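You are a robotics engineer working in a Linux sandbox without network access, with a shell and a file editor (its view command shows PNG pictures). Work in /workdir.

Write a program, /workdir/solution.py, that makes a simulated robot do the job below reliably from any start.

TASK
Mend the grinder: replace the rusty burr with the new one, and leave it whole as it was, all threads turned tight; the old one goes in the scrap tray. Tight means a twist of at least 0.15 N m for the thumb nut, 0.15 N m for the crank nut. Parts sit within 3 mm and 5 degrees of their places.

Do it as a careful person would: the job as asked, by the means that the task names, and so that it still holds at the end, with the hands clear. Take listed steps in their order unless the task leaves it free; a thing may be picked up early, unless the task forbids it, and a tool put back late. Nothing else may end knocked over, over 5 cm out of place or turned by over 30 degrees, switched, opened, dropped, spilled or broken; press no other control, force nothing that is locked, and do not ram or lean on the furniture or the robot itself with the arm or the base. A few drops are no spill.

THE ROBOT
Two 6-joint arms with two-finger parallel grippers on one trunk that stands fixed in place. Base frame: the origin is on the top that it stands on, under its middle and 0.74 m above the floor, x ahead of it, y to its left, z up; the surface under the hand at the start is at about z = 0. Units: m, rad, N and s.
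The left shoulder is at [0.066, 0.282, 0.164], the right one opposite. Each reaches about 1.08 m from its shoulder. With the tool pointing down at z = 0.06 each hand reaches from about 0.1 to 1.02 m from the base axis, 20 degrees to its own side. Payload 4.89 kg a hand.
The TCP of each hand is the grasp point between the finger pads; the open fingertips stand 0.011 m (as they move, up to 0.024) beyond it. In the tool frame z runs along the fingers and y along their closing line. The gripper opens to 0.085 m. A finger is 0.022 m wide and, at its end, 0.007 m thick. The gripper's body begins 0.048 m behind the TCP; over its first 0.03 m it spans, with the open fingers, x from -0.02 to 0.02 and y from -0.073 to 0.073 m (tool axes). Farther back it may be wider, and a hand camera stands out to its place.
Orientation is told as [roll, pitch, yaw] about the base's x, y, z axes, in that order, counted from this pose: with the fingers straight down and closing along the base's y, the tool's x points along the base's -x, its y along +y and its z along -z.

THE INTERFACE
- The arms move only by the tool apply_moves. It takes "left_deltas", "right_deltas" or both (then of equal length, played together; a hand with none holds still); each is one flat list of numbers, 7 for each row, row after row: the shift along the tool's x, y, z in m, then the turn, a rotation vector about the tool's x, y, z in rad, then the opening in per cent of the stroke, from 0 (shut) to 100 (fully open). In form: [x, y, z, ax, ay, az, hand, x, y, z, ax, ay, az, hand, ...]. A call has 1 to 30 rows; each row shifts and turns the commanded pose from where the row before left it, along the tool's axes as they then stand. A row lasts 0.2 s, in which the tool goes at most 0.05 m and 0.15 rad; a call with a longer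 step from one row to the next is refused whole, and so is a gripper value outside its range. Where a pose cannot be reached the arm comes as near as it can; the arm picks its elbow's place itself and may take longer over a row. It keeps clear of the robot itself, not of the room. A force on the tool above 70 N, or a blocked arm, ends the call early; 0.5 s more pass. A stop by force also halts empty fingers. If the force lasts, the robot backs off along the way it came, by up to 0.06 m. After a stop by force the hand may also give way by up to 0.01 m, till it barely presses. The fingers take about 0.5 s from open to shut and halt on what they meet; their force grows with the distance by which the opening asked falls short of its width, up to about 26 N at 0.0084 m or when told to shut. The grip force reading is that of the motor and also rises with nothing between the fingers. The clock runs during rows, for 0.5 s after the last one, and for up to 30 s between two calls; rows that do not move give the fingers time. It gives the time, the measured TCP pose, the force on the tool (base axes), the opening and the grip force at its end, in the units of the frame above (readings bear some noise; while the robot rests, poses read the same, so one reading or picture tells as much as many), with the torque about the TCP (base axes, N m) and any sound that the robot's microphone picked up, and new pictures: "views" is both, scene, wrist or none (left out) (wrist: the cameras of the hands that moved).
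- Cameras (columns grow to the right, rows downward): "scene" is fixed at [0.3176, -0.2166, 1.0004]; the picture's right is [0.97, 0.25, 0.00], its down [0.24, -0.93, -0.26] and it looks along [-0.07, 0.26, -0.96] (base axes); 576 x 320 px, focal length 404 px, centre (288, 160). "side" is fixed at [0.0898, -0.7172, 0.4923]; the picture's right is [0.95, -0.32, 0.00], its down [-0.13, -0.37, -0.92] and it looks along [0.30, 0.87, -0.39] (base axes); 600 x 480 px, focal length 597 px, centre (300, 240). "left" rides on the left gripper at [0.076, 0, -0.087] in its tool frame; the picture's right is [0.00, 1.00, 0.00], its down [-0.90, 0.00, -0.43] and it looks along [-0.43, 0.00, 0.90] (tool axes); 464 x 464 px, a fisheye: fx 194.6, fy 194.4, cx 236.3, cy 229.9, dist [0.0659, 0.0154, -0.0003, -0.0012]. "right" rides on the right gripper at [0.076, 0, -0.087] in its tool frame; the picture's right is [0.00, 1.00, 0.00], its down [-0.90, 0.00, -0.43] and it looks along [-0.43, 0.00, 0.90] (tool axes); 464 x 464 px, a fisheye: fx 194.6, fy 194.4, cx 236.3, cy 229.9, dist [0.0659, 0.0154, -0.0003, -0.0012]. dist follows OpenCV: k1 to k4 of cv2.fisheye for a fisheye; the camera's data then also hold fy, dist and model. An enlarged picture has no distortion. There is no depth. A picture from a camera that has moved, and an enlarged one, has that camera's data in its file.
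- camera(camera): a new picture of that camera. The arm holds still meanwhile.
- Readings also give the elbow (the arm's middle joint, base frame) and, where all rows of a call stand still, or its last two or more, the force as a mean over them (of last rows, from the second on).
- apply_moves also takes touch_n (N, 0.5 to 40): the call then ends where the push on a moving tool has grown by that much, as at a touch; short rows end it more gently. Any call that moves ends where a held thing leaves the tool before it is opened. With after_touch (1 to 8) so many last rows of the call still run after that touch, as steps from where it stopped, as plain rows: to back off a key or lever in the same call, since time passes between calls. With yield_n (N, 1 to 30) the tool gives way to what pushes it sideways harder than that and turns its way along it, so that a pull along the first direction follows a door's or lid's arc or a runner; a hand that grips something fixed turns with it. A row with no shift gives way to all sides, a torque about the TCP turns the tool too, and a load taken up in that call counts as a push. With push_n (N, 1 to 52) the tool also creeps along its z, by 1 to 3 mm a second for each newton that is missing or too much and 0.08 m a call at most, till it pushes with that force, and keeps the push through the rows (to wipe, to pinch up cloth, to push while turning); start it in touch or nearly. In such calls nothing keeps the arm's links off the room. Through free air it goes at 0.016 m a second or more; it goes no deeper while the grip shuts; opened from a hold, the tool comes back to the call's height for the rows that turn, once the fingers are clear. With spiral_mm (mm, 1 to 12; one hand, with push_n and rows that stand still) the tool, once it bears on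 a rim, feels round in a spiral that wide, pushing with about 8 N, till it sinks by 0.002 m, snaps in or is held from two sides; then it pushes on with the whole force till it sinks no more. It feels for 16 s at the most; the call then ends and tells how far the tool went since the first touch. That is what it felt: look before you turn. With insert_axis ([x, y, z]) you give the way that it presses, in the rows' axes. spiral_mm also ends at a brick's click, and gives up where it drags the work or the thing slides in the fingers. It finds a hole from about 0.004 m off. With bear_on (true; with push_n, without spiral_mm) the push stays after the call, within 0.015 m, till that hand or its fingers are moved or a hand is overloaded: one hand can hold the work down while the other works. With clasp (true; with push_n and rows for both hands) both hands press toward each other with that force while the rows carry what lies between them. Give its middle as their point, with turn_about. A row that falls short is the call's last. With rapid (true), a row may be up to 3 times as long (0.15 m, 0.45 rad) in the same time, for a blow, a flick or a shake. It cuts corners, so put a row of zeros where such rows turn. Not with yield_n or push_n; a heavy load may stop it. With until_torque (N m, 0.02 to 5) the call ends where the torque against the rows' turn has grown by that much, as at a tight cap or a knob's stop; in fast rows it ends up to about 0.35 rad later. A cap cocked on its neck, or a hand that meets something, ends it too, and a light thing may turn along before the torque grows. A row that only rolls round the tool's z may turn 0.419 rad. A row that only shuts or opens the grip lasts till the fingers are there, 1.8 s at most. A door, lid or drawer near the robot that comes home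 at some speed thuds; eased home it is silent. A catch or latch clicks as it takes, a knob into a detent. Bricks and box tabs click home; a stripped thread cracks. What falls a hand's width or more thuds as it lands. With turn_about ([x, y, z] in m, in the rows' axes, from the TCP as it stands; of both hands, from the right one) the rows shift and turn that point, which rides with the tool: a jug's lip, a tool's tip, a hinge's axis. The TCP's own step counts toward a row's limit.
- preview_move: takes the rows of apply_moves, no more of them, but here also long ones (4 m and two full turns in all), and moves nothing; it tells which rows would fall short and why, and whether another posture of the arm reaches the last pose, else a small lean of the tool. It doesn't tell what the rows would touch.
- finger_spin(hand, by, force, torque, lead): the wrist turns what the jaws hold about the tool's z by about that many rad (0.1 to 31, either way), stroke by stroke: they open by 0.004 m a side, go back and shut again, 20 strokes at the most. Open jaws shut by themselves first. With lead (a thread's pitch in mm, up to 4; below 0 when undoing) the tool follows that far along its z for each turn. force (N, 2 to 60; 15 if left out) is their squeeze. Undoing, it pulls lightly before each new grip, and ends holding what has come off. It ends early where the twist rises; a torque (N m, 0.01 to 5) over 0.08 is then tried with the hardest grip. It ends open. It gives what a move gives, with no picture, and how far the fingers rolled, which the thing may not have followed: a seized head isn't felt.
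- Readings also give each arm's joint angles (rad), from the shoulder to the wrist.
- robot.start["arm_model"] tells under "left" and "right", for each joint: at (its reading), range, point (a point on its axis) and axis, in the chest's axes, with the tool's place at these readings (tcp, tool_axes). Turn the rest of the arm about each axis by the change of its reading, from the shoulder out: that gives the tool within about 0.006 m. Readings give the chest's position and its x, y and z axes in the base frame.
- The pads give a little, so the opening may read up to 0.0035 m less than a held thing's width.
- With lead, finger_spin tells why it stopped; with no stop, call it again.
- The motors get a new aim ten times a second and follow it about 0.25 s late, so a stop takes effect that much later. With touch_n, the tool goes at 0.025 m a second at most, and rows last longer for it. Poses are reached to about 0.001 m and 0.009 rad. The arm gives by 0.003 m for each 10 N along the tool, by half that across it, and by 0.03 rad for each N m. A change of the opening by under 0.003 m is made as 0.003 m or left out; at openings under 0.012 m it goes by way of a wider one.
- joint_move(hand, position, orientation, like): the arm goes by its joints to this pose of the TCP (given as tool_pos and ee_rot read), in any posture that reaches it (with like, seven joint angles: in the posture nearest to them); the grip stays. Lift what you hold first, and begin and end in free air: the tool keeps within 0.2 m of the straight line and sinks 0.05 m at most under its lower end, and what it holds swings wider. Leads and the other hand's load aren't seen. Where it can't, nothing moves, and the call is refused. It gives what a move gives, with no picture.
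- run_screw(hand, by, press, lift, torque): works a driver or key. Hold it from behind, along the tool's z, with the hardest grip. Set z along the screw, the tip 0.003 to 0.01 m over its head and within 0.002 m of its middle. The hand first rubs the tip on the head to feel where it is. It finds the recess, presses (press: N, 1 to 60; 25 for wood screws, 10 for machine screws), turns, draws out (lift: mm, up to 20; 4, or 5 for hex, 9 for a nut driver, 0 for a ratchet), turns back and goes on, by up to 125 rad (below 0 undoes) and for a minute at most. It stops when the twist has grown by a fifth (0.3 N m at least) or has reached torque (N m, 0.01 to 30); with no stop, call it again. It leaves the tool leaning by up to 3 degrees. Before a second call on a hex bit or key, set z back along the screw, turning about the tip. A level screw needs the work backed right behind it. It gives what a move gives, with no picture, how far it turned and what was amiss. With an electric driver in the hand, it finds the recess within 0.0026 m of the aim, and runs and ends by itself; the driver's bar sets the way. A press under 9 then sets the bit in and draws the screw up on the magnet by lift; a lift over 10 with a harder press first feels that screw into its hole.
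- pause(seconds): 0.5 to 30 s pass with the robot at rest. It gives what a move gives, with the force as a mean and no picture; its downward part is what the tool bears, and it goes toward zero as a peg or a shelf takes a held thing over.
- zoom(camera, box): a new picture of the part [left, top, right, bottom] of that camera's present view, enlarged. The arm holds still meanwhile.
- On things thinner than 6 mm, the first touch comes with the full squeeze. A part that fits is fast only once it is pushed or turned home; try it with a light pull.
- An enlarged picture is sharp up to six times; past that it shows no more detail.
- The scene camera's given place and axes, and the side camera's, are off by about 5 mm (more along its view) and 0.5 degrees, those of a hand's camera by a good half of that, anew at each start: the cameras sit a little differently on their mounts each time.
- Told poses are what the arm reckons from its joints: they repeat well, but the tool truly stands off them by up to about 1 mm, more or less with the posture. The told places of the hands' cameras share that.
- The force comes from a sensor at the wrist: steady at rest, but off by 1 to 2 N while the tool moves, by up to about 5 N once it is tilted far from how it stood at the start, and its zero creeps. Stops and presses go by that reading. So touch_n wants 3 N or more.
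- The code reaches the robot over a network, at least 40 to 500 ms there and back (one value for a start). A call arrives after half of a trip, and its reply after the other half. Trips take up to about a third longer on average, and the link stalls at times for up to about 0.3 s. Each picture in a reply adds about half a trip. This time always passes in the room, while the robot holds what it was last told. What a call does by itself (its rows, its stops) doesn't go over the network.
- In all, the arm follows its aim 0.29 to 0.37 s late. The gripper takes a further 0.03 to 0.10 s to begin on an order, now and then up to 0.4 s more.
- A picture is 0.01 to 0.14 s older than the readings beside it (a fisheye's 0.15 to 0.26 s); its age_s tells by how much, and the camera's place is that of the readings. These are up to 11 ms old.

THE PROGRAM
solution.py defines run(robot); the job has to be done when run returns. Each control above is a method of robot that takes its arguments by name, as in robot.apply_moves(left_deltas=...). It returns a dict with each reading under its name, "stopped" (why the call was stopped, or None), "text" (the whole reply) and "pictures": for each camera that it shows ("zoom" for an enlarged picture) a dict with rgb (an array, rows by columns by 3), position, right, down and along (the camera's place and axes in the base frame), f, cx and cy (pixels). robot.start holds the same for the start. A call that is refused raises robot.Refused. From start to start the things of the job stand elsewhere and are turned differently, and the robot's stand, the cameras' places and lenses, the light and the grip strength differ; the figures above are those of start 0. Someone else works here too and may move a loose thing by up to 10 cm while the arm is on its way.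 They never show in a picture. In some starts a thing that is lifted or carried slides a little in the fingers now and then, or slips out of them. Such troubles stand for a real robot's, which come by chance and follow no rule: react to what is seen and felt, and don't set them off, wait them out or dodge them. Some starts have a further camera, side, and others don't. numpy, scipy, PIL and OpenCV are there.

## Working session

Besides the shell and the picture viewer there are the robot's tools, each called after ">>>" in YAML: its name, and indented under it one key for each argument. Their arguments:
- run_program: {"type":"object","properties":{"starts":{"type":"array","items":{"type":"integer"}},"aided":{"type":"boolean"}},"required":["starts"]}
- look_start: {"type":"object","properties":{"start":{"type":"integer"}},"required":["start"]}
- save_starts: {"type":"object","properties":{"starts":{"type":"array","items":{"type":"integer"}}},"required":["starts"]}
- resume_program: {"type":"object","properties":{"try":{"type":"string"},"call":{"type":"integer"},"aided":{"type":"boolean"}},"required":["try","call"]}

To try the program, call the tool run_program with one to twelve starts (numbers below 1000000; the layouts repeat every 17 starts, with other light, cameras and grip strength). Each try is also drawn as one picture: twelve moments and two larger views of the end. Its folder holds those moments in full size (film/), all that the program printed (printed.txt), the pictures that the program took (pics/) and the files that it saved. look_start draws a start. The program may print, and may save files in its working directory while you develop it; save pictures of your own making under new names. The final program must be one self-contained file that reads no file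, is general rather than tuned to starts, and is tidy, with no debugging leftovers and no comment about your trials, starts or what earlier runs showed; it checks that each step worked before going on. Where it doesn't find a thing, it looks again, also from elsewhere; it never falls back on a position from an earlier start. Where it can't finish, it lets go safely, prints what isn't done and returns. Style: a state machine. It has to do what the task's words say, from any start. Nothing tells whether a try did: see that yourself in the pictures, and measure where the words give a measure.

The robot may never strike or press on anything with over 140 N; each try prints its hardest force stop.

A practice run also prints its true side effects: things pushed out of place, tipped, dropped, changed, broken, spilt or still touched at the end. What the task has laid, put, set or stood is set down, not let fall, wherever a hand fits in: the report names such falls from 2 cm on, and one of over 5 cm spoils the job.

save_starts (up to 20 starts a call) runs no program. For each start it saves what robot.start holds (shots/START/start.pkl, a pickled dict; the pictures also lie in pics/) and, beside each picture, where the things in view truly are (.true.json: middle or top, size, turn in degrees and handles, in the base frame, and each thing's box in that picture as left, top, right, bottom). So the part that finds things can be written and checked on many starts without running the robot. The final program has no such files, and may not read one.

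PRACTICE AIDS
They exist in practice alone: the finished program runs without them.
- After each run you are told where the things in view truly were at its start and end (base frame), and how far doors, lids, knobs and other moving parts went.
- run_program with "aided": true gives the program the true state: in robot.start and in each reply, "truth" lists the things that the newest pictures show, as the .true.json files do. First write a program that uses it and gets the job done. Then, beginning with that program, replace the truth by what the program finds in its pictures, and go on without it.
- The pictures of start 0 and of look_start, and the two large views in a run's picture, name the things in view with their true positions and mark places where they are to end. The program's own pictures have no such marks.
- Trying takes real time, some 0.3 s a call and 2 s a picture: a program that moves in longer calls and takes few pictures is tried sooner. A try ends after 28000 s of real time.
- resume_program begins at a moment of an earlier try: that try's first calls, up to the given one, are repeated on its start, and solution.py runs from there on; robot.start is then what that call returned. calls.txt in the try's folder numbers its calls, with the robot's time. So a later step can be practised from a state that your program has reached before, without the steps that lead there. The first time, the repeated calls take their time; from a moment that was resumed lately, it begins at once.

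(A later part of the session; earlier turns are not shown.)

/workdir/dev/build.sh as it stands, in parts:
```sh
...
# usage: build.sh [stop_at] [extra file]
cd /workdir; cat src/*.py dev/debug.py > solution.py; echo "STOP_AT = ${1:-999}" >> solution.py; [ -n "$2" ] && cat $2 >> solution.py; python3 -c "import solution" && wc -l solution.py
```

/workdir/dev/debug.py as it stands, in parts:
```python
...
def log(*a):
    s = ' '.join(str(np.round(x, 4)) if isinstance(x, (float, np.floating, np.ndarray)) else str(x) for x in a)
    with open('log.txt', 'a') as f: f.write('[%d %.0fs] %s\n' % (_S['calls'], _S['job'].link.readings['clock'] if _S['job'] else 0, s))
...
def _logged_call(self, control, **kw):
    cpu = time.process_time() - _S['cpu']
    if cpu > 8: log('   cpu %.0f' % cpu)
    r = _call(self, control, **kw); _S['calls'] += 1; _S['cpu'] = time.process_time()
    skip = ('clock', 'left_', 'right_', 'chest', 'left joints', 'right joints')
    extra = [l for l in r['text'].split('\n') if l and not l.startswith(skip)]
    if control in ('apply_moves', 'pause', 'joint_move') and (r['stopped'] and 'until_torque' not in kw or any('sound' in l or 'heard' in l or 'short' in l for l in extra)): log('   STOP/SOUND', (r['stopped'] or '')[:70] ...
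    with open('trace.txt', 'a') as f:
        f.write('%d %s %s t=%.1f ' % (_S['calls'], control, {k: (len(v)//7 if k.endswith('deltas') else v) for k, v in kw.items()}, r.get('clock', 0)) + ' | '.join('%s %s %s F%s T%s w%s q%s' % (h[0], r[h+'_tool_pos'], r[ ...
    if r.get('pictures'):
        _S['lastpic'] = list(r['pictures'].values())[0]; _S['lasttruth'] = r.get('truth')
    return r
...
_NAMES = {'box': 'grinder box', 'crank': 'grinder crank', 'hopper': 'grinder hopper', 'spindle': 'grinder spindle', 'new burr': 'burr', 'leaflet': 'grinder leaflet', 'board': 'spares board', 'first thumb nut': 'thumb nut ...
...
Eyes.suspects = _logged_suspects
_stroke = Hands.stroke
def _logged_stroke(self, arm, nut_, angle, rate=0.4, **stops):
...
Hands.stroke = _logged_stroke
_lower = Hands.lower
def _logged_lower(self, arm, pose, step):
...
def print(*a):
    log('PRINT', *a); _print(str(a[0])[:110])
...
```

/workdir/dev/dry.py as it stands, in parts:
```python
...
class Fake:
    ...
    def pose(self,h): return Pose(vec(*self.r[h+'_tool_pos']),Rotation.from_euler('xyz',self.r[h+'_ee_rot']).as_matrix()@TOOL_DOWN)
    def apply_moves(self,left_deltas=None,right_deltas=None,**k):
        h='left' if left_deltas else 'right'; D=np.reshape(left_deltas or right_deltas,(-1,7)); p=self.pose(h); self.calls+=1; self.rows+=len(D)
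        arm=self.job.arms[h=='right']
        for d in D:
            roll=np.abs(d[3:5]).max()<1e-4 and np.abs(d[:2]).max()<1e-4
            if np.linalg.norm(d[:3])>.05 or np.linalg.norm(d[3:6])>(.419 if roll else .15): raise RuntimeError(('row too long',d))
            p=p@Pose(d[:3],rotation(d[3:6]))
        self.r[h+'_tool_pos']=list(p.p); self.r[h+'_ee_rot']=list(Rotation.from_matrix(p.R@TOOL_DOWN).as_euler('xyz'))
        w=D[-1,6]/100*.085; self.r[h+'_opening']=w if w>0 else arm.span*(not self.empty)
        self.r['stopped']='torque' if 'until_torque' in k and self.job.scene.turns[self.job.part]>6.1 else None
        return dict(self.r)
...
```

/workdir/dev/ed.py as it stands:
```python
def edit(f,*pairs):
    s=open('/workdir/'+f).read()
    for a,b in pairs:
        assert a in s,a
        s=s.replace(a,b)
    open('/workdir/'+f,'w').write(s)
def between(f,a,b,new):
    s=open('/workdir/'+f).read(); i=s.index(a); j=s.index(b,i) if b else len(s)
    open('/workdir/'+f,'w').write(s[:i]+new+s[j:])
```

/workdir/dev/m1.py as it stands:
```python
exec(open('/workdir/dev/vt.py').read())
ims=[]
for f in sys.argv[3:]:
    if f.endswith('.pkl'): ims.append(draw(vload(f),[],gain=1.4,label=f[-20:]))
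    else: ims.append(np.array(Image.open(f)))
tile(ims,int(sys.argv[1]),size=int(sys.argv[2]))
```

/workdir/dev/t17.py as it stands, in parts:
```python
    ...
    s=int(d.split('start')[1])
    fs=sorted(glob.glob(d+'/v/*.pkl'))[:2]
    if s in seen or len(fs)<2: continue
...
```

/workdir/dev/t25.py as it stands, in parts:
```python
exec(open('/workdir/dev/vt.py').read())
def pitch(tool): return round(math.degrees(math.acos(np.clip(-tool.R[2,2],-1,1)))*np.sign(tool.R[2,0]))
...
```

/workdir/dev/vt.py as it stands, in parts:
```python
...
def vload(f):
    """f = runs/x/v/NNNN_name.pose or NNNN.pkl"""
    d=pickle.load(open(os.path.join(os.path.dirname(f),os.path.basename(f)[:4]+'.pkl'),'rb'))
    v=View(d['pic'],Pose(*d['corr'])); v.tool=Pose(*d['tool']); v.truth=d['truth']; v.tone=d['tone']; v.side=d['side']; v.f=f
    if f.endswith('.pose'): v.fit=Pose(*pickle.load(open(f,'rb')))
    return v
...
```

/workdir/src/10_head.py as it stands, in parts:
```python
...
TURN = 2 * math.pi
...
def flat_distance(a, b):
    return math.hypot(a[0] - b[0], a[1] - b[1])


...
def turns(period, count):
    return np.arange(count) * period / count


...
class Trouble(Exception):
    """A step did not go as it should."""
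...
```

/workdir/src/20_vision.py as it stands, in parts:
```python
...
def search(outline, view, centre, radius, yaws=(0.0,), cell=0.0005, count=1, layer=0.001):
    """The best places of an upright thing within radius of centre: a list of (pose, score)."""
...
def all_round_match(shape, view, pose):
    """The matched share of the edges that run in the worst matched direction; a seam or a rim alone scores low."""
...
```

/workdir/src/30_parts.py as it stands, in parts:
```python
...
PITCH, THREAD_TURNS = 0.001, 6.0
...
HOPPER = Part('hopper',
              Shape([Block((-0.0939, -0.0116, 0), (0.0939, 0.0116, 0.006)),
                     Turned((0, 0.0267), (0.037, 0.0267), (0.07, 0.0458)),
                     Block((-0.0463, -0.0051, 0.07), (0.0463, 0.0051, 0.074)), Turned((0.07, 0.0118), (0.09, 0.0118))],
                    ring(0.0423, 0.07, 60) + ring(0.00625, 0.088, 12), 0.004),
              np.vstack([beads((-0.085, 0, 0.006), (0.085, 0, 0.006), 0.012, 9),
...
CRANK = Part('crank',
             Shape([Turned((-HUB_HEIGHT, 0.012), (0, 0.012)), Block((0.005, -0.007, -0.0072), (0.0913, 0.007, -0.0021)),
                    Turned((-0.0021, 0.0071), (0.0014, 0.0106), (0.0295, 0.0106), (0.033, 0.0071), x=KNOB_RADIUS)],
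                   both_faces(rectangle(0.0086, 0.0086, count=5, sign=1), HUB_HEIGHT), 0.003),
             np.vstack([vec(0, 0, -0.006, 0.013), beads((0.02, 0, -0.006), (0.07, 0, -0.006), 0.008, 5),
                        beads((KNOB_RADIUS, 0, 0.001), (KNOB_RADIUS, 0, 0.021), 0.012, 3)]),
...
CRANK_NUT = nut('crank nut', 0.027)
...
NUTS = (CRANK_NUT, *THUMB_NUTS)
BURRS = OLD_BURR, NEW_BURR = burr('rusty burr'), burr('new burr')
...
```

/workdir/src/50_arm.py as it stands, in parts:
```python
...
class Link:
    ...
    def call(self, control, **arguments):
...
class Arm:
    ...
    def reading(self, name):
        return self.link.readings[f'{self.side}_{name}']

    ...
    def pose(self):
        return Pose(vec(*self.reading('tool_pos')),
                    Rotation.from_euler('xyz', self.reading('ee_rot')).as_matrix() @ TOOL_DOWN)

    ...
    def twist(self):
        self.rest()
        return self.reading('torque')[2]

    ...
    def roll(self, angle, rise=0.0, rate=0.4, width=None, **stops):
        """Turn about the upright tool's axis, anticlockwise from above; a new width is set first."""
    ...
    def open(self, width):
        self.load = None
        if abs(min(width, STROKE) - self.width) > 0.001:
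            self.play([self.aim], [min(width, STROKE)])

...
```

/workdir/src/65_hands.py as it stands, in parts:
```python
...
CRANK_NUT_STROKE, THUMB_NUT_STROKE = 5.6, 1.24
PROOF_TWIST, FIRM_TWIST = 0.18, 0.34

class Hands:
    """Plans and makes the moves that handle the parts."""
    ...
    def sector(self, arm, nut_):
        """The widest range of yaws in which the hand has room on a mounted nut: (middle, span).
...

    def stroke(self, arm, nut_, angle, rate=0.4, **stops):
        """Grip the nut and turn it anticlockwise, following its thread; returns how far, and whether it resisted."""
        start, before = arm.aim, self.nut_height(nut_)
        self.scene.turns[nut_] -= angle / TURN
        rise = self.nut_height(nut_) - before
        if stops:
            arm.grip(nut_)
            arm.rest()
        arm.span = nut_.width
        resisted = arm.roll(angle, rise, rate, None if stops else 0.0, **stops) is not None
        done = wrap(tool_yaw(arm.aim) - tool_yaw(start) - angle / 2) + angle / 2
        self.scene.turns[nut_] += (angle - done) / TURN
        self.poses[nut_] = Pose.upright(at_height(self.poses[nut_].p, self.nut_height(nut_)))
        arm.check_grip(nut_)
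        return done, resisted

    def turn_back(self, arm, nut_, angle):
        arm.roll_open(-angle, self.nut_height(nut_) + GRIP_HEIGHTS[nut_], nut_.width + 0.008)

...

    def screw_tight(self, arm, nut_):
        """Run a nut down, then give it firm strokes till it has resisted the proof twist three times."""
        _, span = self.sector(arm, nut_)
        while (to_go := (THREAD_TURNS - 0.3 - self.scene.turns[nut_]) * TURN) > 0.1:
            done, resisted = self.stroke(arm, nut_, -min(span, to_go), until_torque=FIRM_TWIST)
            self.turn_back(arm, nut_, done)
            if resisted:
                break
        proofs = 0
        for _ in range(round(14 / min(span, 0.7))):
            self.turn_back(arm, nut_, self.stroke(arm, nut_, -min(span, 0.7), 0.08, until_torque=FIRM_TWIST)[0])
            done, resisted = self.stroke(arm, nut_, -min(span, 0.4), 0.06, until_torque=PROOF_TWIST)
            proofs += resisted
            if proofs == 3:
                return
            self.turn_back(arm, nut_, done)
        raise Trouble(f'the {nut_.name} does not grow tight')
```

>>> run_program:
  starts: [6]
  aided: true

```text
start 6: the program ran to its end; ended at 1184 s after 760 calls; force stops 0; side effects: none; picture: runs/027_start6/film.png
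truly, at the start (base frame, m): grinder box middle [0.354, 0.062, 0.053], turned -119.0 degrees; grounds box middle [0.333, 0.074, 0.035], turned -119.0 degrees; grinder spindle middle [0.354, 0.062, 0.137], turned -164.0 degrees; burr middle [0.401, 0.374, 0.025], turned 39.0 degrees; grinder hopper middle [0.354, 0.062, 0.133], turned -74.0 degrees; grinder crank middle [0.313, 0.05, 0.207], turned -164.0 degrees; thumb nut middle [0.332, 0.141, 0.101], turned -119.0 degrees; thumb nut middle [0.377, -0.016, 0.101], turned -119.0 degrees; crank nut middle [0.354, 0.062, 0.205], turned -164.0 degrees; rusty burr middle [0.354, 0.062, 0.107], turned -164.0 degrees; grinder scrap top [0.331, -0.153, 0.004], turned -89.0 degrees; grinder leaflet middle [0.616, 0.09, 0.133], turned -86.0 degrees
truly, at the end (base frame, m): grinder box middle [0.351, 0.064, 0.053], turned -119.0 degrees; grounds box middle [0.329, 0.076, 0.035], turned -119.0 degrees; grinder spindle middle [0.351, 0.064, 0.137], turned -53.0 degrees; burr middle [0.401, 0.374, 0.025], turned 39.0 degrees; grinder hopper middle [0.225, 0.175, 0.045], turned -104.0 degrees; grinder crank middle [0.473, -0.074, 0.02], turned -85.0 degrees; thumb nut middle [0.329, 0.143, 0.101], turned 114.0 degrees; thumb nut middle [0.251, -0.05, 0.007], turned -27.0 degrees; crank nut middle [0.425, 0.2, 0.007], turned -11.0 degrees; rusty burr middle [0.351, 0.064, 0.107], turned -52.0 degrees; grinder scrap top [0.331, -0.153, 0.004], turned -89.0 degrees; grinder leaflet middle [0.616, 0.09, 0.133], turned -86.0 degrees; spares board middle [0.382, 0.401, 0.013], turned -101.0 degrees; scrap tray middle [0.331, -0.153, 0.013], turned -89.0 degrees
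truly, parts that move: brown mailer left outer wall turns from 90 (shut) to 0 (open) degrees: 0 at the start, 0 to 0 on the way, 0 at the end
FAIL State.FIT_THUMB_NUT RuntimeError('end') calls 760
```

```bash
cd /workdir && grep "CURVE\|PRINT\|heard" runs/027_start6/log.txt
```

```text
[687 1128s] CURVE tighten 6:16 11:19 17:15 17:14 / 17:45 17:38 17:26 17:17 / 17:52 17:39 17:29 17:19 / 18:51 17:39 17:32 17:16 / 18:47 18:38 18:24 17:18 / 17:51 17:39 17:26 17:17 / 17:50 17:39 17:30 17:20 / 17:47 17:35 17:29 17:19 /
[760 1184s] CURVE loosen 11:-17 7:-20 1:-14 -5:-12 / -11:-3 -16:-4 -22:-5 -28:-5 / -33:0 -39:1 -45:-1 -50:-2 / -56:-4 -62:-5 -67:-7 -73:-6 / -78:-3 -84:0 -90:-4 -95:-3 / -101:-3 -107:-3 -113:-5 -119:-4 /
```

```bash
cd /workdir && n=$(grep -n camera runs/027_start6/trace.txt | awk -F: '$1>400{print $1; exit}'); sed -n "$((n-8)),$((n+22))p" runs/027_start6/trace.txt | grep -v camera | sed 's/| r .*//; s/apply_moves//; s/left_deltas//' | cut -c1-150; tail -12 runs/027_start6/log.txt | grep -v "^ \|CURVE" | cut -c1-170; grep "held first" runs/027_start6/log.txt | tail -1; python3 - <<'E'
import re,glob
for f in sorted(glob.glob('runs/024_*/log.txt'))[:7]:
    out=[];prev=None
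    for l in open(f):
        if '=====' in l and out: print(f[9:-8],' | '.join(out[1:])); out=[];prev=None
        m=re.search(r'stroke (\S+) done (\S+) (RESIST)? ?turns (\S+) T (\S+) Fz (\S+) \| umb nut z \S+ yaw (\S+) \| der box z \S+ yaw (\S+)',l)
        if m:
            y=float(m[7])-float(m[8]); d=0 if prev is None else (y-prev+180)%360-180; prev=y
            out.append('%s%s %d/%d T%s'%('F' if m[1]=='-0.70' else 'p' if m[1]=='-0.40' else 'r','!' if m[3] else '',-d,-float(m[2])*57.3,m[5].replace('0.','.')))
E
```

```text
414 pause {'seconds': 0.5} t=768.8 l [0.42, 0.419, 0.4001] [0.0, 0.0, 0.002] F[-2.1, -0.4, 0.1] T[0.06, -0.27, -0.01] w0.0389 q-0.379 
415  {'right_deltas': 4} t=770.3 l [0.42, 0.419, 0.4001] [0.0, 0.0, 0.002] F[-1.9, -0.4, -0.1] T[0.07, -0.24, -0.01] w0.0389 q-0.379 
416 pause {'seconds': 0.5} t=771.5 l [0.42, 0.419, 0.4001] [0.0, 0.0, 0.002] F[-2.2, -0.4, 0.3] T[0.07, -0.29, 0.0] w0.0389 q-0.379 
417  {'right_deltas': 1, 'touch_n': 9} t=772.4 l [0.42, 0.419, 0.4001] [0.0, 0.0, 0.002] F[-1.9, -0.3, 0.2] T[0.05, -0.25, 0.0] w0.0389 q-0.379 
418  {'right_deltas': 2} t=773.6 l [0.42, 0.419, 0.4001] [0.0, 0.0, 0.002] F[-1.9, -0.3, 0.1] T[0.06, -0.23, -0.01] w0.0389 q-0.379 
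419  {'right_deltas': 2} t=774.7 l [0.42, 0.419, 0.4001] [0.0, 0.0, 0.002] F[-2.1, -0.3, 0.3] T[0.06, -0.27, -0.01] w0.0389 q-0.379 
420  {'right_deltas': 11} t=778.2 l [0.42, 0.419, 0.4001] [0.0, -0.002, 0.002] F[-2.0, -0.3, 0.2] T[0.05, -0.26, -0.01] w0.0389 q-0.379 
421 pause {'seconds': 0.5} t=779.4 l [0.42, 0.419, 0.4001] [0.0, 0.0, 0.002] F[-2.1, -0.4, 0.0] T[0.08, -0.28, -0.01] w0.0389 q-0.379 
423  {'right_deltas': 1} t=780.8 l [0.42, 0.4189, 0.4001] [0.0, 0.0, 0.002] F[-2.0, -0.5, 0.0] T[0.08, -0.26, -0.01] w0.0389 q-0.377 
424 pause {'seconds': 0.5} t=782.0 l [0.42, 0.4189, 0.4001] [0.0, 0.0, 0.002] F[-2.0, -0.4, 0.2] T[0.06, -0.26, -0.01] w0.0389 q-0.377 
425  {'right_deltas': 1} t=783.0 l [0.42, 0.419, 0.4001] [0.0, 0.0, 0.002] F[-1.9, -0.5, 0.2] T[0.07, -0.25, -0.01] w0.0389 q-0.379 
426 pause {'seconds': 0.5} t=784.1 l [0.42, 0.419, 0.4001] [0.0, 0.0, 0.002] F[-2.1, -0.4, 0.1] T[0.06, -0.28, -0.02] w0.0389 q-0.379 
427  {'right_deltas': 9, 'touch_n': 5} t=786.9 l [0.42, 0.419, 0.4001] [0.0, 0.0, 0.002] F[-2.3, -0.4, 0.2] T[0.06, -0.3, -0.01] w0.0389 q-0.379 
428  {'right_deltas': 1} t=788.1 l [0.42, 0.419, 0.4001] [0.0, 0.0, 0.002] F[-1.9, -0.4, 0.2] T[0.06, -0.25, -0.01] w0.0389 q-0.379 
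429  {'right_deltas': 3} t=789.4 l [0.42, 0.419, 0.4001] [0.0, 0.0, 0.002] F[-2.3, -0.3, 0.1] T[0.05, -0.3, -0.02] w0.0389 q-0.377 
430 pause {'seconds': 0.5} t=790.6 l [0.42, 0.419, 0.4001] [0.0, 0.0, 0.002] F[-2.0, -0.4, 0.0] T[0.07, -0.26, -0.01] w0.0389 q-0.377 
432  {'right_deltas': 26} t=797.0 l [0.42, 0.419, 0.4001] [0.0, 0.0, 0.002] F[-2.1, -0.2, 0.3] T[0.03, -0.26, -0.01] w0.0389 q-0.377 
433  {'': 15} t=800.8 l [0.4301, 0.0634, 0.2917] [0.0, 0.0, 0.002] F[-1.5, 0.1, 0.5] T[0.0, -0.19, -0.02] w0.0389 q0.504 
434 pause {'seconds': 0.5} t=801.9 l [0.4303, 0.0639, 0.2919] [0.0, -0.002, 0.002] F[-1.5, 0.4, 0.3] T[-0.03, -0.18, -0.01] w0.0389 q0.503 
436  {'': 1} t=803.7 l [0.4303, 0.0639, 0.2919] [0.0, -0.002, 0.002] F[-1.2, 0.3, 0.4] T[-0.02, -0.14, -0.01] w0.0389 q0.503 
437  {'': 15} t=807.5 l [0.3533, 0.0606, 0.2387] [0.0, 0.0, -1.281] F[-1.1, -0.2, 1.1] T[0.02, -0.13, -0.01] w0.0389 q-0.688 
438 pause {'seconds': 0.5} t=808.6 l [0.3532, 0.0607, 0.2389] [0.0, 0.0, -1.281] F[-1.5, -0.2, 0.9] T[0.03, -0.17, -0.01] w0.0389 q-0.688 
440  {'': 2} t=811.3 l [0.3543, 0.0602, 0.2002] [0.0, 0.0, -1.29] F[-0.9, 0.2, 0.8] T[-0.03, -0.09, -0.04] w0.0389 q-0.698 
441 pause {'seconds': 0.5} t=812.5 l [0.3541, 0.0603, 0.2006] [0.002, 0.0, -1.29] F[-1.2, 0.1, 0.6] T[0.0, -0.13, -0.04] w0.0389 q-0.696 
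442  {'': 1} t=813.4 l [0.3548, 0.061, 0.2002] [0.002, 0.0, -1.29] F[-1.7, -0.2, 0.5] T[0.03, -0.2, 0.0] w0.0389 q-0.7 
443 pause {'seconds': 0.5} t=814.6 l [0.3548, 0.061, 0.2003] [0.002, 0.0, -1.29] F[-1.4, -0.3, 0.9] T[0.06, -0.18, -0.01] w0.0389 q-0.7 
444  {'': 1} t=815.5 l [0.354, 0.0613, 0.2004] [0.002, 0.0, -1.29] F[-1.4, -0.2, 0.6] T[0.05, -0.17, 0.0] w0.0389 q-0.7 
RuntimeError: end

[510 905s] held first thumb nut m=0.73 [331.5 140.4 114.3] yaw -13.8 tilt 0.2 d=[-0.2 -0.1 -0.6] | T [0.332, 0.14, 0.114] -20.0 0
start18 p 23/22 T-.01 | F 39/40 T.11 | p! 4/14 T-.18 | F! 10/26 T-.14 | p! 0/0 T-.09 | F 3/40 T.24 | p! 0/0 T-.11
start18 p 23/22 T.03 | F 40/40 T.07 | p! 12/11 T-.15 | F! 9/21 T-.07 | p! 0/0 T-.19 | F! 2/22 T-.13 | p! 0/0 T-.14
start2 p 24/22 T.05 | F 40/40 T.12 | p! 14/13 T-.11 | F! 5/18 T-.09 | p! 1/18 T-.14 | F! 2/21 T-.17 | p! 0/0 T-.13
start2 p 23/22 T.06 | F 39/40 T.09 | p 11/22 T.19 | F 14/40 T.32 | p! 0/6 T-.21 | F! 4/13 T-.11 | p! 0/10 T-.22 | F! 0/13 T-.06 | p! 0/10 T-.21
start20 p 23/22 T.02 | F 41/40 T.02 | p! 12/12 T-.17 | F! 10/24 T-.10 | p! 0/0 T-.15 | F 1/40 T.20 | p! 0/0 T-.13
start20 p 23/22 T.05 | F 39/40 T.09 | p! 8/6 T-.11 | F! 12/14 T-.04 | p! -1/12 T-.16 | F 0/40 T.16 | p! 0/12 T-.19
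start23 p 23/22 T.03 | F 40/40 T.11 | p! 11/12 T-.19 | F! 6/19 T-.19 | p! 0/0 T-.20 | F! 6/29 T-.04 | p! 0/0 T-.08
start23 p 23/22 T.01 | F 39/40 T.03 | p 14/22 T.04 | F! 14/13 T-.13 | p! 0/9 T-.31 | F! 0/12 T-.20 | p! 0/9 T-.32 | F! 1/13 T-.17 | p! -2/1 T-.33
start24 p 22/22 T.03 | F 35/40 T.16 | p! 1/10 T-.15 | F! 9/23 T-.08 | p! 0/0 T-.14 | F! 1/25 T-.05 | p! 0/1 T-.15
start24 p 24/22 T.02 | F 40/40 T.07 | p! 10/10 T-.13 | F! 9/20 T-.10 | p! 0/19 T-.14 | F 1/40 T.10 | p! 0/0 T-.18
start30 p 24/22 T.05 | F 39/40 T.12 | p! 15/13 T-.08 | F! 3/14 T-.19 | p! -2/0 T-.18 | F! 3/14 T-.26 | p! -2/0 T-.20
start30 p 22/22 T.03 | F 40/40 T.04 | p! 12/19 T-.14 | F! 12/10 T-.15 | p! -1/1 T-.25 | F! 3/4 T-.30 | p! -2/2 T-.29
```

```bash
cd /workdir && sed -n "586,618p" runs/027_start6/trace.txt | grep -v camera | sed 's/| r .*//; s/apply_moves//; s/left_deltas//' | cut -c1-150;  grep "held first" runs/024_start6/log.txt | tail -1; grep -A2 "held first" runs/027_start6/log.txt | tail -2 | cut -c1-60;  grep -A1 "held first" runs/024_start6/log.txt | tail -1
```

```text
586  {'': 5} t=1046.7 l [0.3316, 0.1409, 0.1242] [0.009, 0.01, -0.67] F[-1.9, 0.1, 0.8] T[0.01, -0.25, -0.01] w0.0328 q-0.215 
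587  {'': 5} t=1048.6 l [0.3305, 0.1414, 0.1247] [-0.002, 0.009, -1.915] F[-6.7, 0.5, 1.3] T[0.07, -0.25, 0.01] w0.0248 q-1.461 
588  {'': 2} t=1050.4 l [0.3318, 0.1416, 0.1232] [-0.009, 0.009, -1.909] F[-2.3, 0.3, 0.7] T[-0.04, -0.28, -0.03] w0.0328 q-1.457 
589  {'': 5} t=1052.1 l [0.3318, 0.1415, 0.1233] [0.002, 0.003, -0.672] F[-1.8, -0.3, 0.5] T[0.05, -0.22, -0.02] w0.0328 q-0.223 
590  {'': 5} t=1054.2 l [0.3303, 0.1414, 0.1233] [-0.003, 0.009, -1.909] F[-6.3, -0.7, 1.0] T[0.03, -0.21, 0.1] w0.0245 q-1.456 
591  {'': 5} t=1056.6 l [0.3318, 0.1412, 0.1233] [0.001, 0.009, -0.668] F[-2.1, 0.0, 0.3] T[0.01, -0.28, -0.01] w0.0331 q-0.22 
592 pause {'seconds': 0.5} t=1057.8 l [0.3319, 0.1413, 0.1233] [0.002, 0.009, -0.672] F[-2.0, -0.2, 0.4] T[0.03, -0.27, 0.0] w0.0331 q-0.223 
593  {'': 1} t=1059.0 l [0.3321, 0.1417, 0.1235] [0.004, 0.009, -0.672] F[-1.1, 2.0, 0.7] T[0.09, -0.36, -0.02] w0.0248 q-0.223 
595  {'': 1} t=1060.2 l [0.332, 0.1416, 0.1235] [0.003, 0.009, -0.768] F[0.1, 2.7, 0.1] T[0.09, -0.2, 0.16] w0.0248 q-0.318 
597  {'': 1} t=1061.3 l [0.3319, 0.1415, 0.1234] [0.002, 0.009, -0.862] F[-0.3, 3.3, 0.7] T[-0.01, -0.24, 0.19] w0.0248 q-0.412 
599  {'': 1} t=1062.6 l [0.3318, 0.1414, 0.1234] [0.0, 0.011, -0.964] F[-2.3, -0.5, 0.5] T[0.03, -0.25, 0.15] w0.0248 q-0.513 
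601  {'': 1} t=1063.8 l [0.3316, 0.1412, 0.1234] [0.0, 0.009, -1.063] F[-2.0, -0.1, 0.7] T[-0.07, -0.16, 0.14] w0.0248 q-0.613 
603  {'': 2} t=1065.6 l [0.3316, 0.1414, 0.1244] [0.009, 0.011, -0.667] F[-1.8, -0.4, 0.1] T[0.06, -0.22, -0.01] w0.0335 q-0.211 
604 pause {'seconds': 0.5} t=1066.8 l [0.3316, 0.1413, 0.1244] [0.009, 0.011, -0.671] F[-1.9, 0.0, 0.3] T[0.01, -0.25, -0.01] w0.0335 q-0.216 
605  {'': 1} t=1067.9 l [0.3318, 0.1417, 0.1246] [0.01, 0.011, -0.671] F[-0.5, 2.4, 0.7] T[0.02, -0.27, -0.01] w0.0241 q-0.216 
607  {'': 1} t=1069.1 l [0.3319, 0.1416, 0.1245] [0.003, 0.011, -0.756] F[-0.6, 3.4, 3.4] T[0.12, -0.3, 0.44] w0.0245 q-0.305 
609  {'': 1} t=1070.3 l [0.3319, 0.1413, 0.1244] [0.003, 0.009, -0.861] F[-1.7, -0.3, 2.6] T[0.04, -0.2, 0.37] w0.0248 q-0.41 
611  {'': 1} t=1071.5 l [0.3317, 0.1411, 0.1243] [0.002, 0.009, -0.965] F[-2.5, -0.9, 0.3] T[0.05, -0.27, 0.25] w0.0248 q-0.513 
613  {'': 1} t=1072.7 l [0.3316, 0.141, 0.1243] [0.002, 0.009, -1.065] F[-2.2, -0.7, 0.7] T[0.0, -0.18, 0.16] w0.0248 q-0.614 
615  {'': 2} t=1074.4 l [0.3318, 0.1409, 0.1232] [0.002, 0.008, -0.667] F[-1.4, 0.2, 0.6] T[-0.01, -0.18, -0.03] w0.0335 q-0.216 
616 pause {'seconds': 0.5} t=1075.5 l [0.3318, 0.1409, 0.1233] [0.002, 0.009, -0.67] F[-1.5, 0.1, 0.2] T[0.0, -0.2, -0.03] w0.0335 q-0.22 
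617  {'': 1} t=1076.7 l [0.332, 0.1413, 0.1234] [0.004, 0.009, -0.67] F[-0.3, 2.5, 0.5] T[0.02, -0.22, -0.04] w0.0241 q-0.22 
[670 1152s] held first thumb nut m=0.84 [330.8 139.8 135.4] yaw -44.3 tilt 0.6 d=[-0.1  0.2 -0.1] | T [0.331, 0.14, 0.135] -47.0 0
[519 915s]    STOP/SOUND stopped in row 4 (left hand): the f
[519 915s]   lower -> 4.1 mm
[679 1163s]    STOP/SOUND stopped in row 7 (left hand): the force on the tool changed by as much []
```

```bash
cd /workdir && awk '/SCRAP_OLD/{f=1} f' runs/027_start6/log.txt | grep -v "CURVE\|^ \|STOP" | cut -c1-150 | head -30; sed -n "519,590p" runs/027_start6/trace.txt | grep "w0.02" | sed 's/| r .*//; s/apply_moves//; s/left_deltas//; s/t=.* l \[[0-9.]*, [0-9.]*,//' | awk 'NR<8||NR%3==0' | cut -c1-130
```

```text
[473 856s] ===== 8 SCRAP_OLD_BURR rusty burr
[476 863s] box m=0.75 [355.2  60.7   0.2] yaw 106.6 tilt 0.0 d=[ 1.5 -1.2  0.2] | T [0.354, 0.061, 0.053] -118.0 0
[479 868s] screw of the first thumb nut m=0.62 [330.8 139.9 106. ] yaw -0.0 tilt 0.0  
[483 873s] first thumb nut m=0.76 [299.9 225.5   7. ] yaw -59.6 tilt 0.0 d=[-0.  0. -0.] | T [0.3, 0.225, 0.007] -65.0 0
[498 892s] held first thumb nut m=0.76 [331.7 138.9 135. ] yaw -13.9 tilt 0.6 d=[ 0.3 -0.   0.7] | T [0.332, 0.139, 0.135] -20.0 0
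[507 902s]   lower -> 4.6 mm
[510 905s] held first thumb nut m=0.73 [331.5 140.4 114.3] yaw -13.8 tilt 0.2 d=[-0.2 -0.1 -0.6] | T [0.332, 0.14, 0.114] -20.0 0
[519 915s]   lower -> 4.1 mm
[525 922s]   lower -> 4.5 mm
[529 927s]   lower -> -0.1 mm
[760 1184s] Traceback (most recent call last):
RuntimeError: end

519  {'': 5, 'touch_n': 5}  0.1334] [-0.002, 0.005, -1.29] F[-1.2, -0.1, 0.3] T[0.04, -0.13, -0.05] w0.0248 q-0.838 
520  {'': 1}  0.1362] [-0.002, 0.005, -1.29] F[-1.2, 0.5, 0.0] T[-0.07, -0.16, -0.04] w0.0248 q-0.838 
521  {'': 1}  0.1362] [-0.009, 0.012, -1.299] F[-1.5, 0.0, 0.2] T[0.01, -0.18, -0.03] w0.0248 q-0.846 
522 pause {'seconds': 0.5}  0.1362] [-0.009, 0.011, -1.299] F[-1.4, 0.2, 0.1] T[-0.02, -0.16, -0.03] w0.0248 q-0.846 
523  {'': 1}  0.136] [-0.002, 0.003, -1.29] F[-1.7, -0.2, 0.1] T[0.03, -0.21, -0.04] w0.0248 q-0.838 
524 pause {'seconds': 0.5}  0.1361] [-0.002, 0.005, -1.29] F[-1.5, 0.1, -0.1] T[0.0, -0.18, -0.03] w0.0248 q-0.838 
525  {'': 5, 'touch_n': 5}  0.1338] [-0.002, 0.005, -1.29] F[-1.6, 0.2, 1.1] T[0.0, -0.15, -0.02] w0.0248 q-0.838 
527  {'': 1}  0.1368] [-0.002, 0.005, -1.29] F[-0.9, -0.3, 0.2] T[0.09, -0.08, -0.02] w0.0248 q-0.841 
531  {'': 5}  0.1289] [0.0, 0.011, -1.909] F[-2.7, 0.0, 0.2] T[-0.08, -0.44, 0.03] w0.0245 q-1.456 
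537  {'': 5}  0.129] [-0.002, 0.012, -1.909] F[-1.8, -0.4, 0.2] T[-0.05, -0.35, -0.04] w0.0245 q-1.454 
543  {'': 5}  0.1274] [-0.002, 0.009, -1.914] F[-2.5, -0.2, 1.0] T[-0.04, -0.19, 0.02] w0.0245 q-1.461 
549  {'': 5}  0.1279] [-0.002, 0.007, -1.915] F[-2.7, 0.3, 1.2] T[0.01, -0.18, 0.0] w0.0248 q-1.461 
555  {'': 5}  0.1268] [-0.005, 0.011, -1.915] F[-5.6, 1.9, 1.4] T[-0.01, -0.25, 0.01] w0.0248 q-1.459 
561  {'': 5}  0.1265] [-0.002, 0.01, -1.913] F[-7.2, -0.9, 1.3] T[0.02, -0.31, 0.0] w0.0248 q-1.457 
567  {'': 5}  0.1259] [-0.005, 0.005, -1.917] F[-4.7, -0.3, 1.0] T[-0.03, -0.13, 0.0] w0.0248 q-1.466 
573  {'': 5}  0.1251] [-0.005, 0.009, -1.913] F[-4.9, 2.4, 1.4] T[0.01, -0.27, 0.0] w0.0245 q-1.459 
579  {'': 5}  0.1249] [-0.003, 0.01, -1.915] F[-6.8, -0.3, 1.9] T[0.14, -0.15, 0.01] w0.0245 q-1.459 
585  {'': 5}  0.1235] [-0.005, 0.009, -1.911] F[-5.0, 3.3, 1.7] T[0.05, -0.26, 0.03] w0.0248 q-1.457 
```

```bash
cd /workdir && python3 - <<'E'
exec(open('dev/ed.py').read())
between('src/65_hands.py','    def screw_tight(',None,'''    def wring(self, arm, nut_, angle):
        """A slow tightening stroke, in which the fingers may slip; returns the greatest twist that the nut bore."""
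        unloaded, count, twists = arm.twist(), math.ceil(angle / 0.09), []
        for _ in range(count):
            self.stroke(arm, nut_, -angle / count)
            twists.append(arm.reading('torque')[2] - unloaded)
        self.turn_back(arm, nut_, -angle)
        return max(twists)

    def screw_tight(self, arm, nut_):
        """Run a nut down, and wring it till it bears the proof twist in three grips running: it may settle between them."""
        _, span = self.sector(arm, nut_)
        while (to_go := (THREAD_TURNS - 0.2 - self.scene.turns[nut_]) * TURN) > 0.1:
            done, resisted = self.stroke(arm, nut_, -min(span, to_go), until_torque=STOP_TWIST)
            self.turn_back(arm, nut_, done)
            if resisted:
                break
        proofs, angle = 0, min(span, 0.7)
        while self.scene.turns[nut_] < THREAD_TURNS + 3:
            proofs = proofs + 1 if self.wring(arm, nut_, angle) >= PROOF_TWIST else 0
            if proofs == 3:
                self.scene.turns[nut_] = THREAD_TURNS
                return
        raise Trouble(f'the {nut_.name} does not grow tight')
''')
edit('src/65_hands.py',("PROOF_TWIST, FIRM_TWIST = 0.18, 0.34","PROOF_TWIST, STOP_TWIST = 0.195, 0.34"))
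s=open('dev/debug.py').read()
i=s.index('_stroke = Hands.stroke'); j=s.index('_lower = Hands.lower')
s=s[:i]+'''_wring = Hands.wring
def _logged_wring(self, arm, nut_, angle):
    r = _wring(self, arm, nut_, angle); msg = '  wring %.2f turns %.2f peak %.2f' % (angle, self.scene.turns[nut_], r)
    if 'truth' in arm.link.robot.start:
        tr = arm.link.call('camera', camera=arm.side).get('truth') or []
        for n in (_NAMES.get(nut_.name, nut_.name), 'grinder spindle' if nut_ is CRANK_NUT else 'grinder box'):
            T = sorted([t for t in tr if t['name'] == n and 'centre' in t], key=lambda t: flat_distance(t['centre'], arm.pose.p))
            if T: msg += ' | %s z %s yaw %s' % (n[-7:], T[0]['centre'][2], T[0]['yaw'])
    log(msg); return r
Hands.wring = _logged_wring
_stroke = Hands.stroke
def _logged_stroke(self, arm, nut_, angle, **stops):
    r = _stroke(self, arm, nut_, angle, **stops)
    if r[1]: log('  stroke RESIST turns %.2f' % self.scene.turns[nut_])
    return r
Hands.stroke = _logged_stroke
'''+s[j:]
open('dev/debug.py','w').write(s)
edit('src/65_hands.py',("def stroke(self, arm, nut_, angle, rate=0.4, **stops):","def stroke(self, arm, nut_, angle, **stops):"),("arm.roll(angle, rise, rate, None if stops else 0.0, **stops)","arm.roll(angle, rise, width=None if stops else 0.0, **stops)"))
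import re,glob,numpy as np
from collections import defaultdict
D=defaultdict(list)
for f in glob.glob('runs/02[34]_*/log.txt'):
    for l in open(f):
        m=re.search(r'\] (REJECT |resolve )?(.*?) m=(\S+) \[(.*?)\] yaw (\S+) tilt (\S+).*\| T \[(.*?)\] (\S+) (\S+)',l)
        if m:
            p=np.array(m[4].split(),float)/1000; t=np.array(m[7].split(','),float)
            ok=np.hypot(*(p-t)[:2])<.006 and (abs(float(m[6])-float(m[9]))<15 or abs(180-float(m[6])-float(m[9]))<15)
            D[('R ' if m[1]=='resolve ' else '')+m[2].replace('first ','').replace('second ',''),ok].append(float(m[3]))
for k in sorted(D): v=np.sort(D[k]); print(k[0],'ok' if k[1] else 'WRONG',len(v),v[:5] if k[1] else v[-6:],'med',np.median(v))
E
grep -A1 "start 8" tmp/dry.txt | tail -1; grep calls tmp/dry.txt | sed 's/.*\[//; s/np.float64//g' | sort | uniq -c
```

```text
R crank ok 2 [0.83 0.89] med 0.86
R crank nut WRONG 1 [0.12] med 0.12
R crank nut ok 19 [0.69 0.72 0.72 0.72 0.73] med 0.78
R hopper WRONG 1 [0.34] med 0.34
R hopper ok 4 [0.81 0.82 0.88 0.91] med 0.85
R new burr WRONG 55 [0.41 0.41 0.41 0.42 0.48 0.55] med 0.32
R new burr ok 95 [0.47 0.48 0.48 0.48 0.49] med 0.68
R rusty burr ok 19 [0.83 0.88 0.88 0.88 0.89] med 0.91
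R thumb nut WRONG 22 [0.44 0.45 0.46 0.47 0.49 0.49] med 0.385
R thumb nut ok 7 [0.76 0.78 0.82 0.83 0.83] med 0.83
box ok 450 [0.47 0.48 0.49 0.5  0.5 ] med 0.74
crank WRONG 4 [0.55 0.58 0.65 0.81] med 0.615
crank ok 259 [0.39 0.42 0.5  0.53 0.53] med 0.81
crank nut WRONG 1 [0.1] med 0.1
crank nut ok 174 [0.66 0.67 0.68 0.68 0.68] med 0.775
held crank ok 46 [0.6  0.62 0.66 0.68 0.69] med 0.765
held crank nut ok 56 [0.68 0.69 0.72 0.72 0.72] med 0.76
held hopper ok 53 [0.77 0.77 0.78 0.79 0.79] med 0.84
held new burr ok 39 [0.61 0.62 0.62 0.62 0.63] med 0.77
held rusty burr ok 24 [0.93 0.94 0.94 0.94 0.94] med 0.96
held thumb nut ok 101 [0.67 0.68 0.68 0.68 0.69] med 0.76
hopper WRONG 1 [0.3] med 0.3
hopper ok 100 [0.71 0.71 0.72 0.73 0.73] med 0.805
new burr WRONG 1 [0.18] med 0.18
new burr ok 66 [0.52 0.53 0.56 0.61 0.63] med 0.71
rusty burr ok 24 [0.81 0.85 0.88 0.88 0.89] med 0.91
scrap tray ok 43 [0.94 0.94 1.   1.   1.  ] med 1.0
spares board ok 24 [0.91 0.91 0.91 0.91 0.91] med 0.94
spindle ok 103 [0.65 0.66 0.71 0.72 0.73] med 0.91
thumb nut WRONG 2 [0.04 0.23] med 0.135
thumb nut ok 190 [0.7  0.72 0.72 0.72 0.74] med 0.84
The grinder is mended.
      1 ('l', 'f', (0.39)), ('r', 'f', (1.24)), ('l', 's', (1.24))]
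      3 ('l', 'f', (0.46)), ('r', 'f', (1.24)), ('l', 's', (1.24))]
      1 ('l', 'f', (0.47)), ('r', 'f', (1.24)), ('l', 's', (1.24))]
      1 ('l', 'f', (0.54)), ('r', 'f', (1.24)), ('l', 's', (1.24)), ('r', 's', 0.0)]
      2 ('l', 'f', (0.54)), ('r', 'f', (1.24)), ('l', 's', (1.24))]
      1 ('l', 'f', (0.62)), ('r', 'f', (1.24)), ('l', 's', (1.24))]
      1 ('l', 'f', (0.7)), ('r', 'f', (1.24)), ('l', 's', (1.24))]
      1 ('l', 'f', (0.85)), ('r', 'f', (1.24)), ('l', 's', (1.24))]
      2 ('l', 'f', (1.01)), ('r', 'f', (1.24)), ('l', 's', (1.24))]
      1 ('l', 'f', (1.24)), ('l', 's', (0.31)), ('r', 's', (0.31))]
      3 ('l', 'f', (1.24)), ('l', 's', (1.24))]
```

```bash
cd /workdir && python3 - <<'E'
import re,glob,numpy as np
F=[]
for f in sorted(glob.glob('runs/02[34]_*/log.txt')):
    n=0
    for l in open(f):
        m=re.search(r'\[(\d+) .*\] (REJECT |resolve )?(.*?) m=(\S+) \[(.*?)\] yaw (\S+) tilt (\S+).*\| T \[(.*?)\] (\S+) (\S+)',l)
        if m:
            p=np.array(m[5].split(),float)/1000; t=np.array(m[8].split(','),float)
            ok=np.hypot(*(p-t)[:2])<.006 and (abs(float(m[7])-float(m[10]))<15 or abs(180-float(m[7])-float(m[10]))<15)
            v=float(m[4])
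            if (m[3]=='new burr' and (not ok and v>.45 or ok and v<.56 and (n:=n+1)<3)) or (m[3]=='crank' and (not ok or v<.45)):
                print(f[5:-8],l.strip()[:150]); F.append('%s/v/%04d_%s.jpg'%(f[:-8],int(m[1]),m[3].replace(' ','_')))
open('tmp/F','w').write(' '.join(F))
E
python3 dev/m1.py 5 260 $(cat tmp/F)
```

```text
023_start17 [185 402s] crank m=0.58 [257.4  62.7 206.4] yaw -50.5 tilt 3.7 d=[-3.4  2.9 -1.5] | T [0.262, 0.057, 0.203] -49.0 8
023_start2 [900 1613s] new burr m=0.52 [276.9 149.   13.7] yaw -13.5 tilt 105.2 d=[-0.6 -1.2 -1.8] | T [0.278, 0.15, 0.016] 136.0 106
023_start2 [1008 1748s] new burr m=0.53 [394.9 229.5  14.3] yaw -37.9 tilt 105.2 d=[-4.   3.3 -0.9] | T [0.396, 0.23, 0.016] 27.0 106
023_start22 [14 28s] crank m=0.39 [376.1 104.3 207.3] yaw -96.8 tilt 0.1 d=[ 0.3 -0.  -0.1] | T [0.379, 0.105, 0.207] -96.0 0
023_start7 [64 115s] crank m=0.42 [282.2  24.9 207.5] yaw -117.8 tilt 0.0 d=[ 0.1 -0.  -0. ] | T [0.282, 0.024, 0.207] -118.0 0
023_start7 [186 375s] crank m=0.65 [324.8  32.4 204.6] yaw -52.0 tilt 2.5 d=[-2.8  3.8 -1.8] | T [0.329, 0.027, 0.204] -52.0 8
024_start24 [14 25s] crank m=0.81 [288.   25.9 207.8] yaw -117.4 tilt 0.1 d=[-0.   0.   0.2] | T [0.282, 0.024, 0.207] -118.0 0
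024_start28 [95 191s] resolve new burr m=0.55 [212.3 300.1  22.9] yaw 46.8 tilt 1.3  | T [0.212, 0.3, 0.025] -43.0 0
024_start28 [208 417s] crank m=0.55 [222.4  25.8 205.4] yaw -51.2 tilt 2.6 d=[-2.9  3.9 -0.5] | T [0.227, 0.02, 0.203] -50.0 8
024_start28 [545 1008s] resolve new burr m=0.53 [211.4 299.5  25.4] yaw 46.5 tilt 0.9 d=[-0.7 -0.5  1.2] | T [0.212, 0.3, 0.025] -43.0 0
024_start28 [1162 3214s] resolve new burr m=0.55 [146.8 127.9  51.5] yaw -157.2 tilt 102.7  | T [0.212, 0.3, 0.025] -43.0 0
024_start28 [1193 3360s] resolve new burr m=0.48 [323.5 164.7  15.6] yaw -89.9 tilt 95.7  | T [0.212, 0.3, 0.025] -43.0 0
```

View /workdir/tmp/a.png

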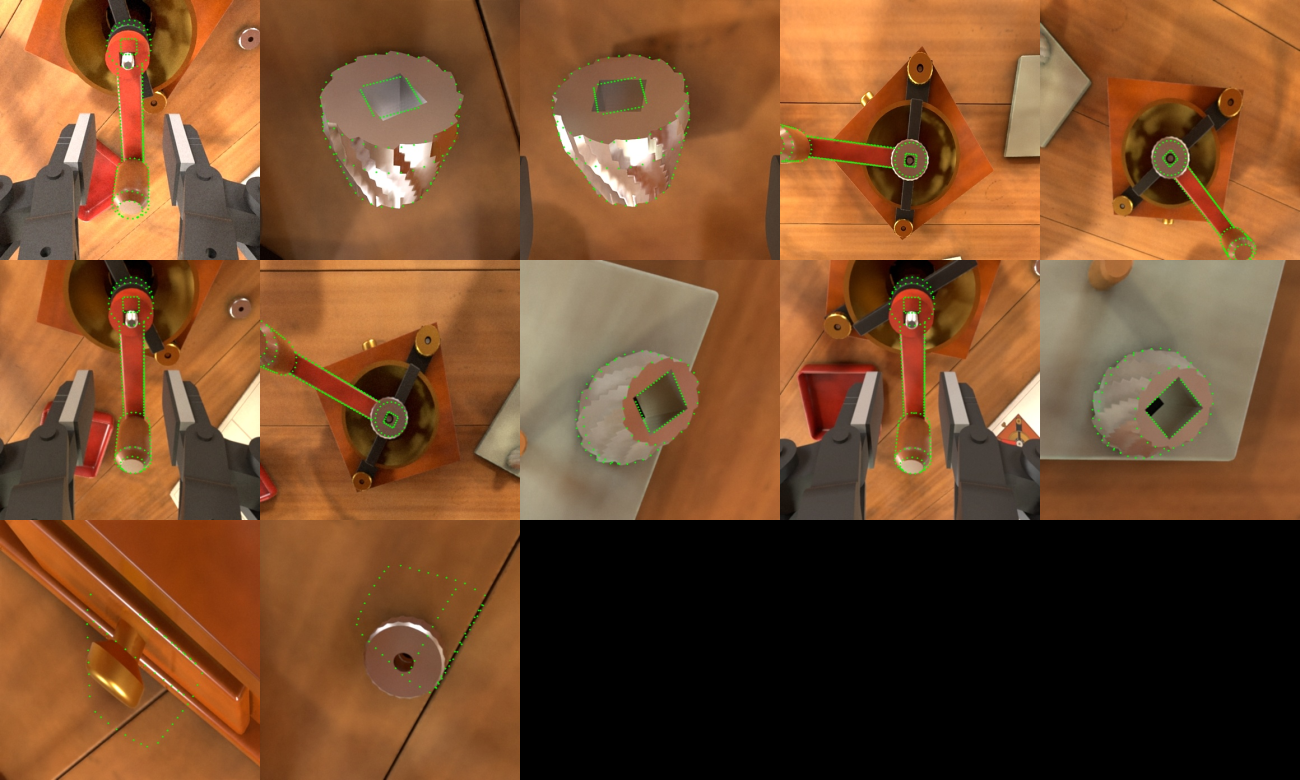

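```bash
cd /workdir && cat > dev/t28.py <<'E'
exec(open('/workdir/dev/vt.py').read())
import re
from collections import defaultdict
D=defaultdict(list); TH={t.name:t for t in (CRANK,HOPPER,*NUTS,*BURRS)}
for f in sorted(glob.glob('runs/02[0-4]_*/log.txt')):
    nums=sorted(int(os.path.basename(x)[:4]) for x in glob.glob(f[:-8]+'/v/*.pkl'))
    for l in open(f):
        m=re.search(r'\[(\d+) .*\] resolve (.*?) m=(\S+) \[(.*?)\] yaw (\S+) tilt (\S+)(?:.*\| T \[(.*?)\] (\S+) (\S+))?',l)
        if m:
            p=np.array(m[4].split(),float)/1000
            ok=bool(m[7]) and np.hypot(*(p-np.array(m[7].split(','),float))[:2])<.006 and (abs(float(m[6])-float(m[9]))<15 or abs(180-float(m[6])-float(m[9]))<15)
            n=int(m[1]); b=vload('%s/v/%04d_%s.pose'%(f[:-8],n,m[2].replace(' ','_'))); a=vload('%s/v/%04d.pkl'%(f[:-8],nums[nums.index(n)-1])); part=TH[m[2]]
            ar=[all_round_match(part.shape,v,b.fit) for v in (a,b)]
            D[m[2].replace('first ','').replace('second ',''),ok].append((float(m[3]),np.mean(ar),min(ar)))
for k in sorted(D):
    v=np.sort(np.array(D[k]),axis=0).round(2); print(k[0],'ok' if k[1] else 'WRONG',len(v),*((v[:4] if k[1] else v[-4:]).T))
E
OMP_NUM_THREADS=1 python3 dev/t28.py
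```

```text
crank ok 6 [0.8  0.8  0.81 0.83] [0.73 0.74 0.76 0.78] [0.69 0.72 0.72 0.73]
crank nut WRONG 1 [0.12] [0.11] [0.08]
crank nut ok 19 [0.69 0.72 0.72 0.72] [0.53 0.54 0.54 0.58] [0.35 0.41 0.44 0.45]
hopper WRONG 1 [0.34] [0.3] [0.28]
hopper ok 4 [0.81 0.82 0.88 0.91] [0.73 0.79 0.87 0.9 ] [0.59 0.76 0.86 0.89]
new burr WRONG 114 [0.41 0.42 0.48 0.55] [0.32 0.33 0.37 0.39] [0.26 0.27 0.28 0.28]
new burr ok 121 [0.37 0.4  0.42 0.43] [0.4  0.42 0.42 0.43] [0.21 0.22 0.23 0.23]
rusty burr ok 19 [0.83 0.88 0.88 0.88] [0.64 0.67 0.77 0.8 ] [0.34 0.38 0.65 0.68]
thumb nut WRONG 23 [0.47 0.49 0.49 0.79] [0.32 0.32 0.38 0.74] [0.31 0.31 0.37 0.64]
thumb nut ok 7 [0.76 0.78 0.82 0.83] [0.67 0.71 0.71 0.72] [0.56 0.6  0.63 0.63]
```

```bash
cd /workdir && sed -i 's/^            D\[m\[2\]/            if part is NEW_BURR and ok: D[f[5:-8],ok].append((float(m[3]),np.mean(ar),max(ar)))\n            if part is NEW_BURR and not ok: D[m[2]/; s/np.mean(ar),min(ar)/np.mean(ar),max(ar)/; s/v\[:4\] if/v[[0,-1]] if/; s/v\[-4:\]/v[-8:]/' dev/t28.py && OMP_NUM_THREADS=1 python3 dev/t28.py | awk '{gsub(/0\./,".");print}' | paste - -
```

```text
021_start10 ok 6 [.49 .51] [.58 .65] [.61 .67]	021_start8 ok 4 [.37 .43] [.4  .54] [.48 .6 ]
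022_start10 ok 4 [.67 .69] [.58 .62] [.62 .67]	022_start8 ok 12 [.71 .75] [.68 .73] [.69 .74]
023_start10 ok 2 [.66 .69] [.58 .61] [.61 .61]	023_start12 ok 2 [.67 .67] [.64 .66] [.67 .67]
023_start15 ok 2 [.68 .73] [.67 .7 ] [.7  .72]	023_start17 ok 2 [.73 .75] [.68 .72] [.71 .75]
023_start18 ok 4 [.62 .7 ] [.52 .67] [.65 .7 ]	023_start2 ok 15 [.63 .89] [.57 .76] [.65 .87]
023_start21 ok 2 [.73 .73] [.71 .71] [.71 .73]	023_start22 ok 2 [.69 .72] [.67 .68] [.68 .68]
023_start3 ok 2 [.71 .72] [.67 .69] [.68 .73]	023_start6 ok 2 [.67 .67] [.6  .63] [.64 .68]
023_start7 ok 2 [.68 .68] [.64 .67] [.65 .68]	023_start8 ok 2 [.71 .72] [.67 .69] [.69 .71]
024_start18 ok 2 [.67 .69] [.61 .67] [.63 .71]	024_start2 ok 2 [.72 .74] [.66 .7 ] [.67 .71]
024_start20 ok 2 [.73 .75] [.67 .7 ] [.67 .7 ]	024_start23 ok 2 [.7  .72] [.63 .65] [.64 .7 ]
024_start24 ok 2 [.72 .72] [.66 .68] [.67 .68]	024_start28 ok 34 [.47 .57] [.42 .52] [.57 .69]
024_start30 ok 2 [.68 .71] [.67 .67] [.68 .68]	024_start31 ok 2 [.76 .77] [.69 .73] [.69 .77]
024_start33 ok 2 [.69 .71] [.66 .67] [.68 .72]	024_start43 ok 2 [.71 .72] [.65 .66] [.66 .67]
024_start6 ok 2 [.67 .69] [.63 .65] [.64 .67]	024_start7 ok 2 [.68 .69] [.65 .67] [.66 .71]
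new burr WRONG 114 [.4  .41 .41 .41 .41 .42 .48 .55] [.29 .3  .3  .32 .32 .33 .37 .39] [.37 .38 .42 .46 .47 .47 .52 .52]	
```

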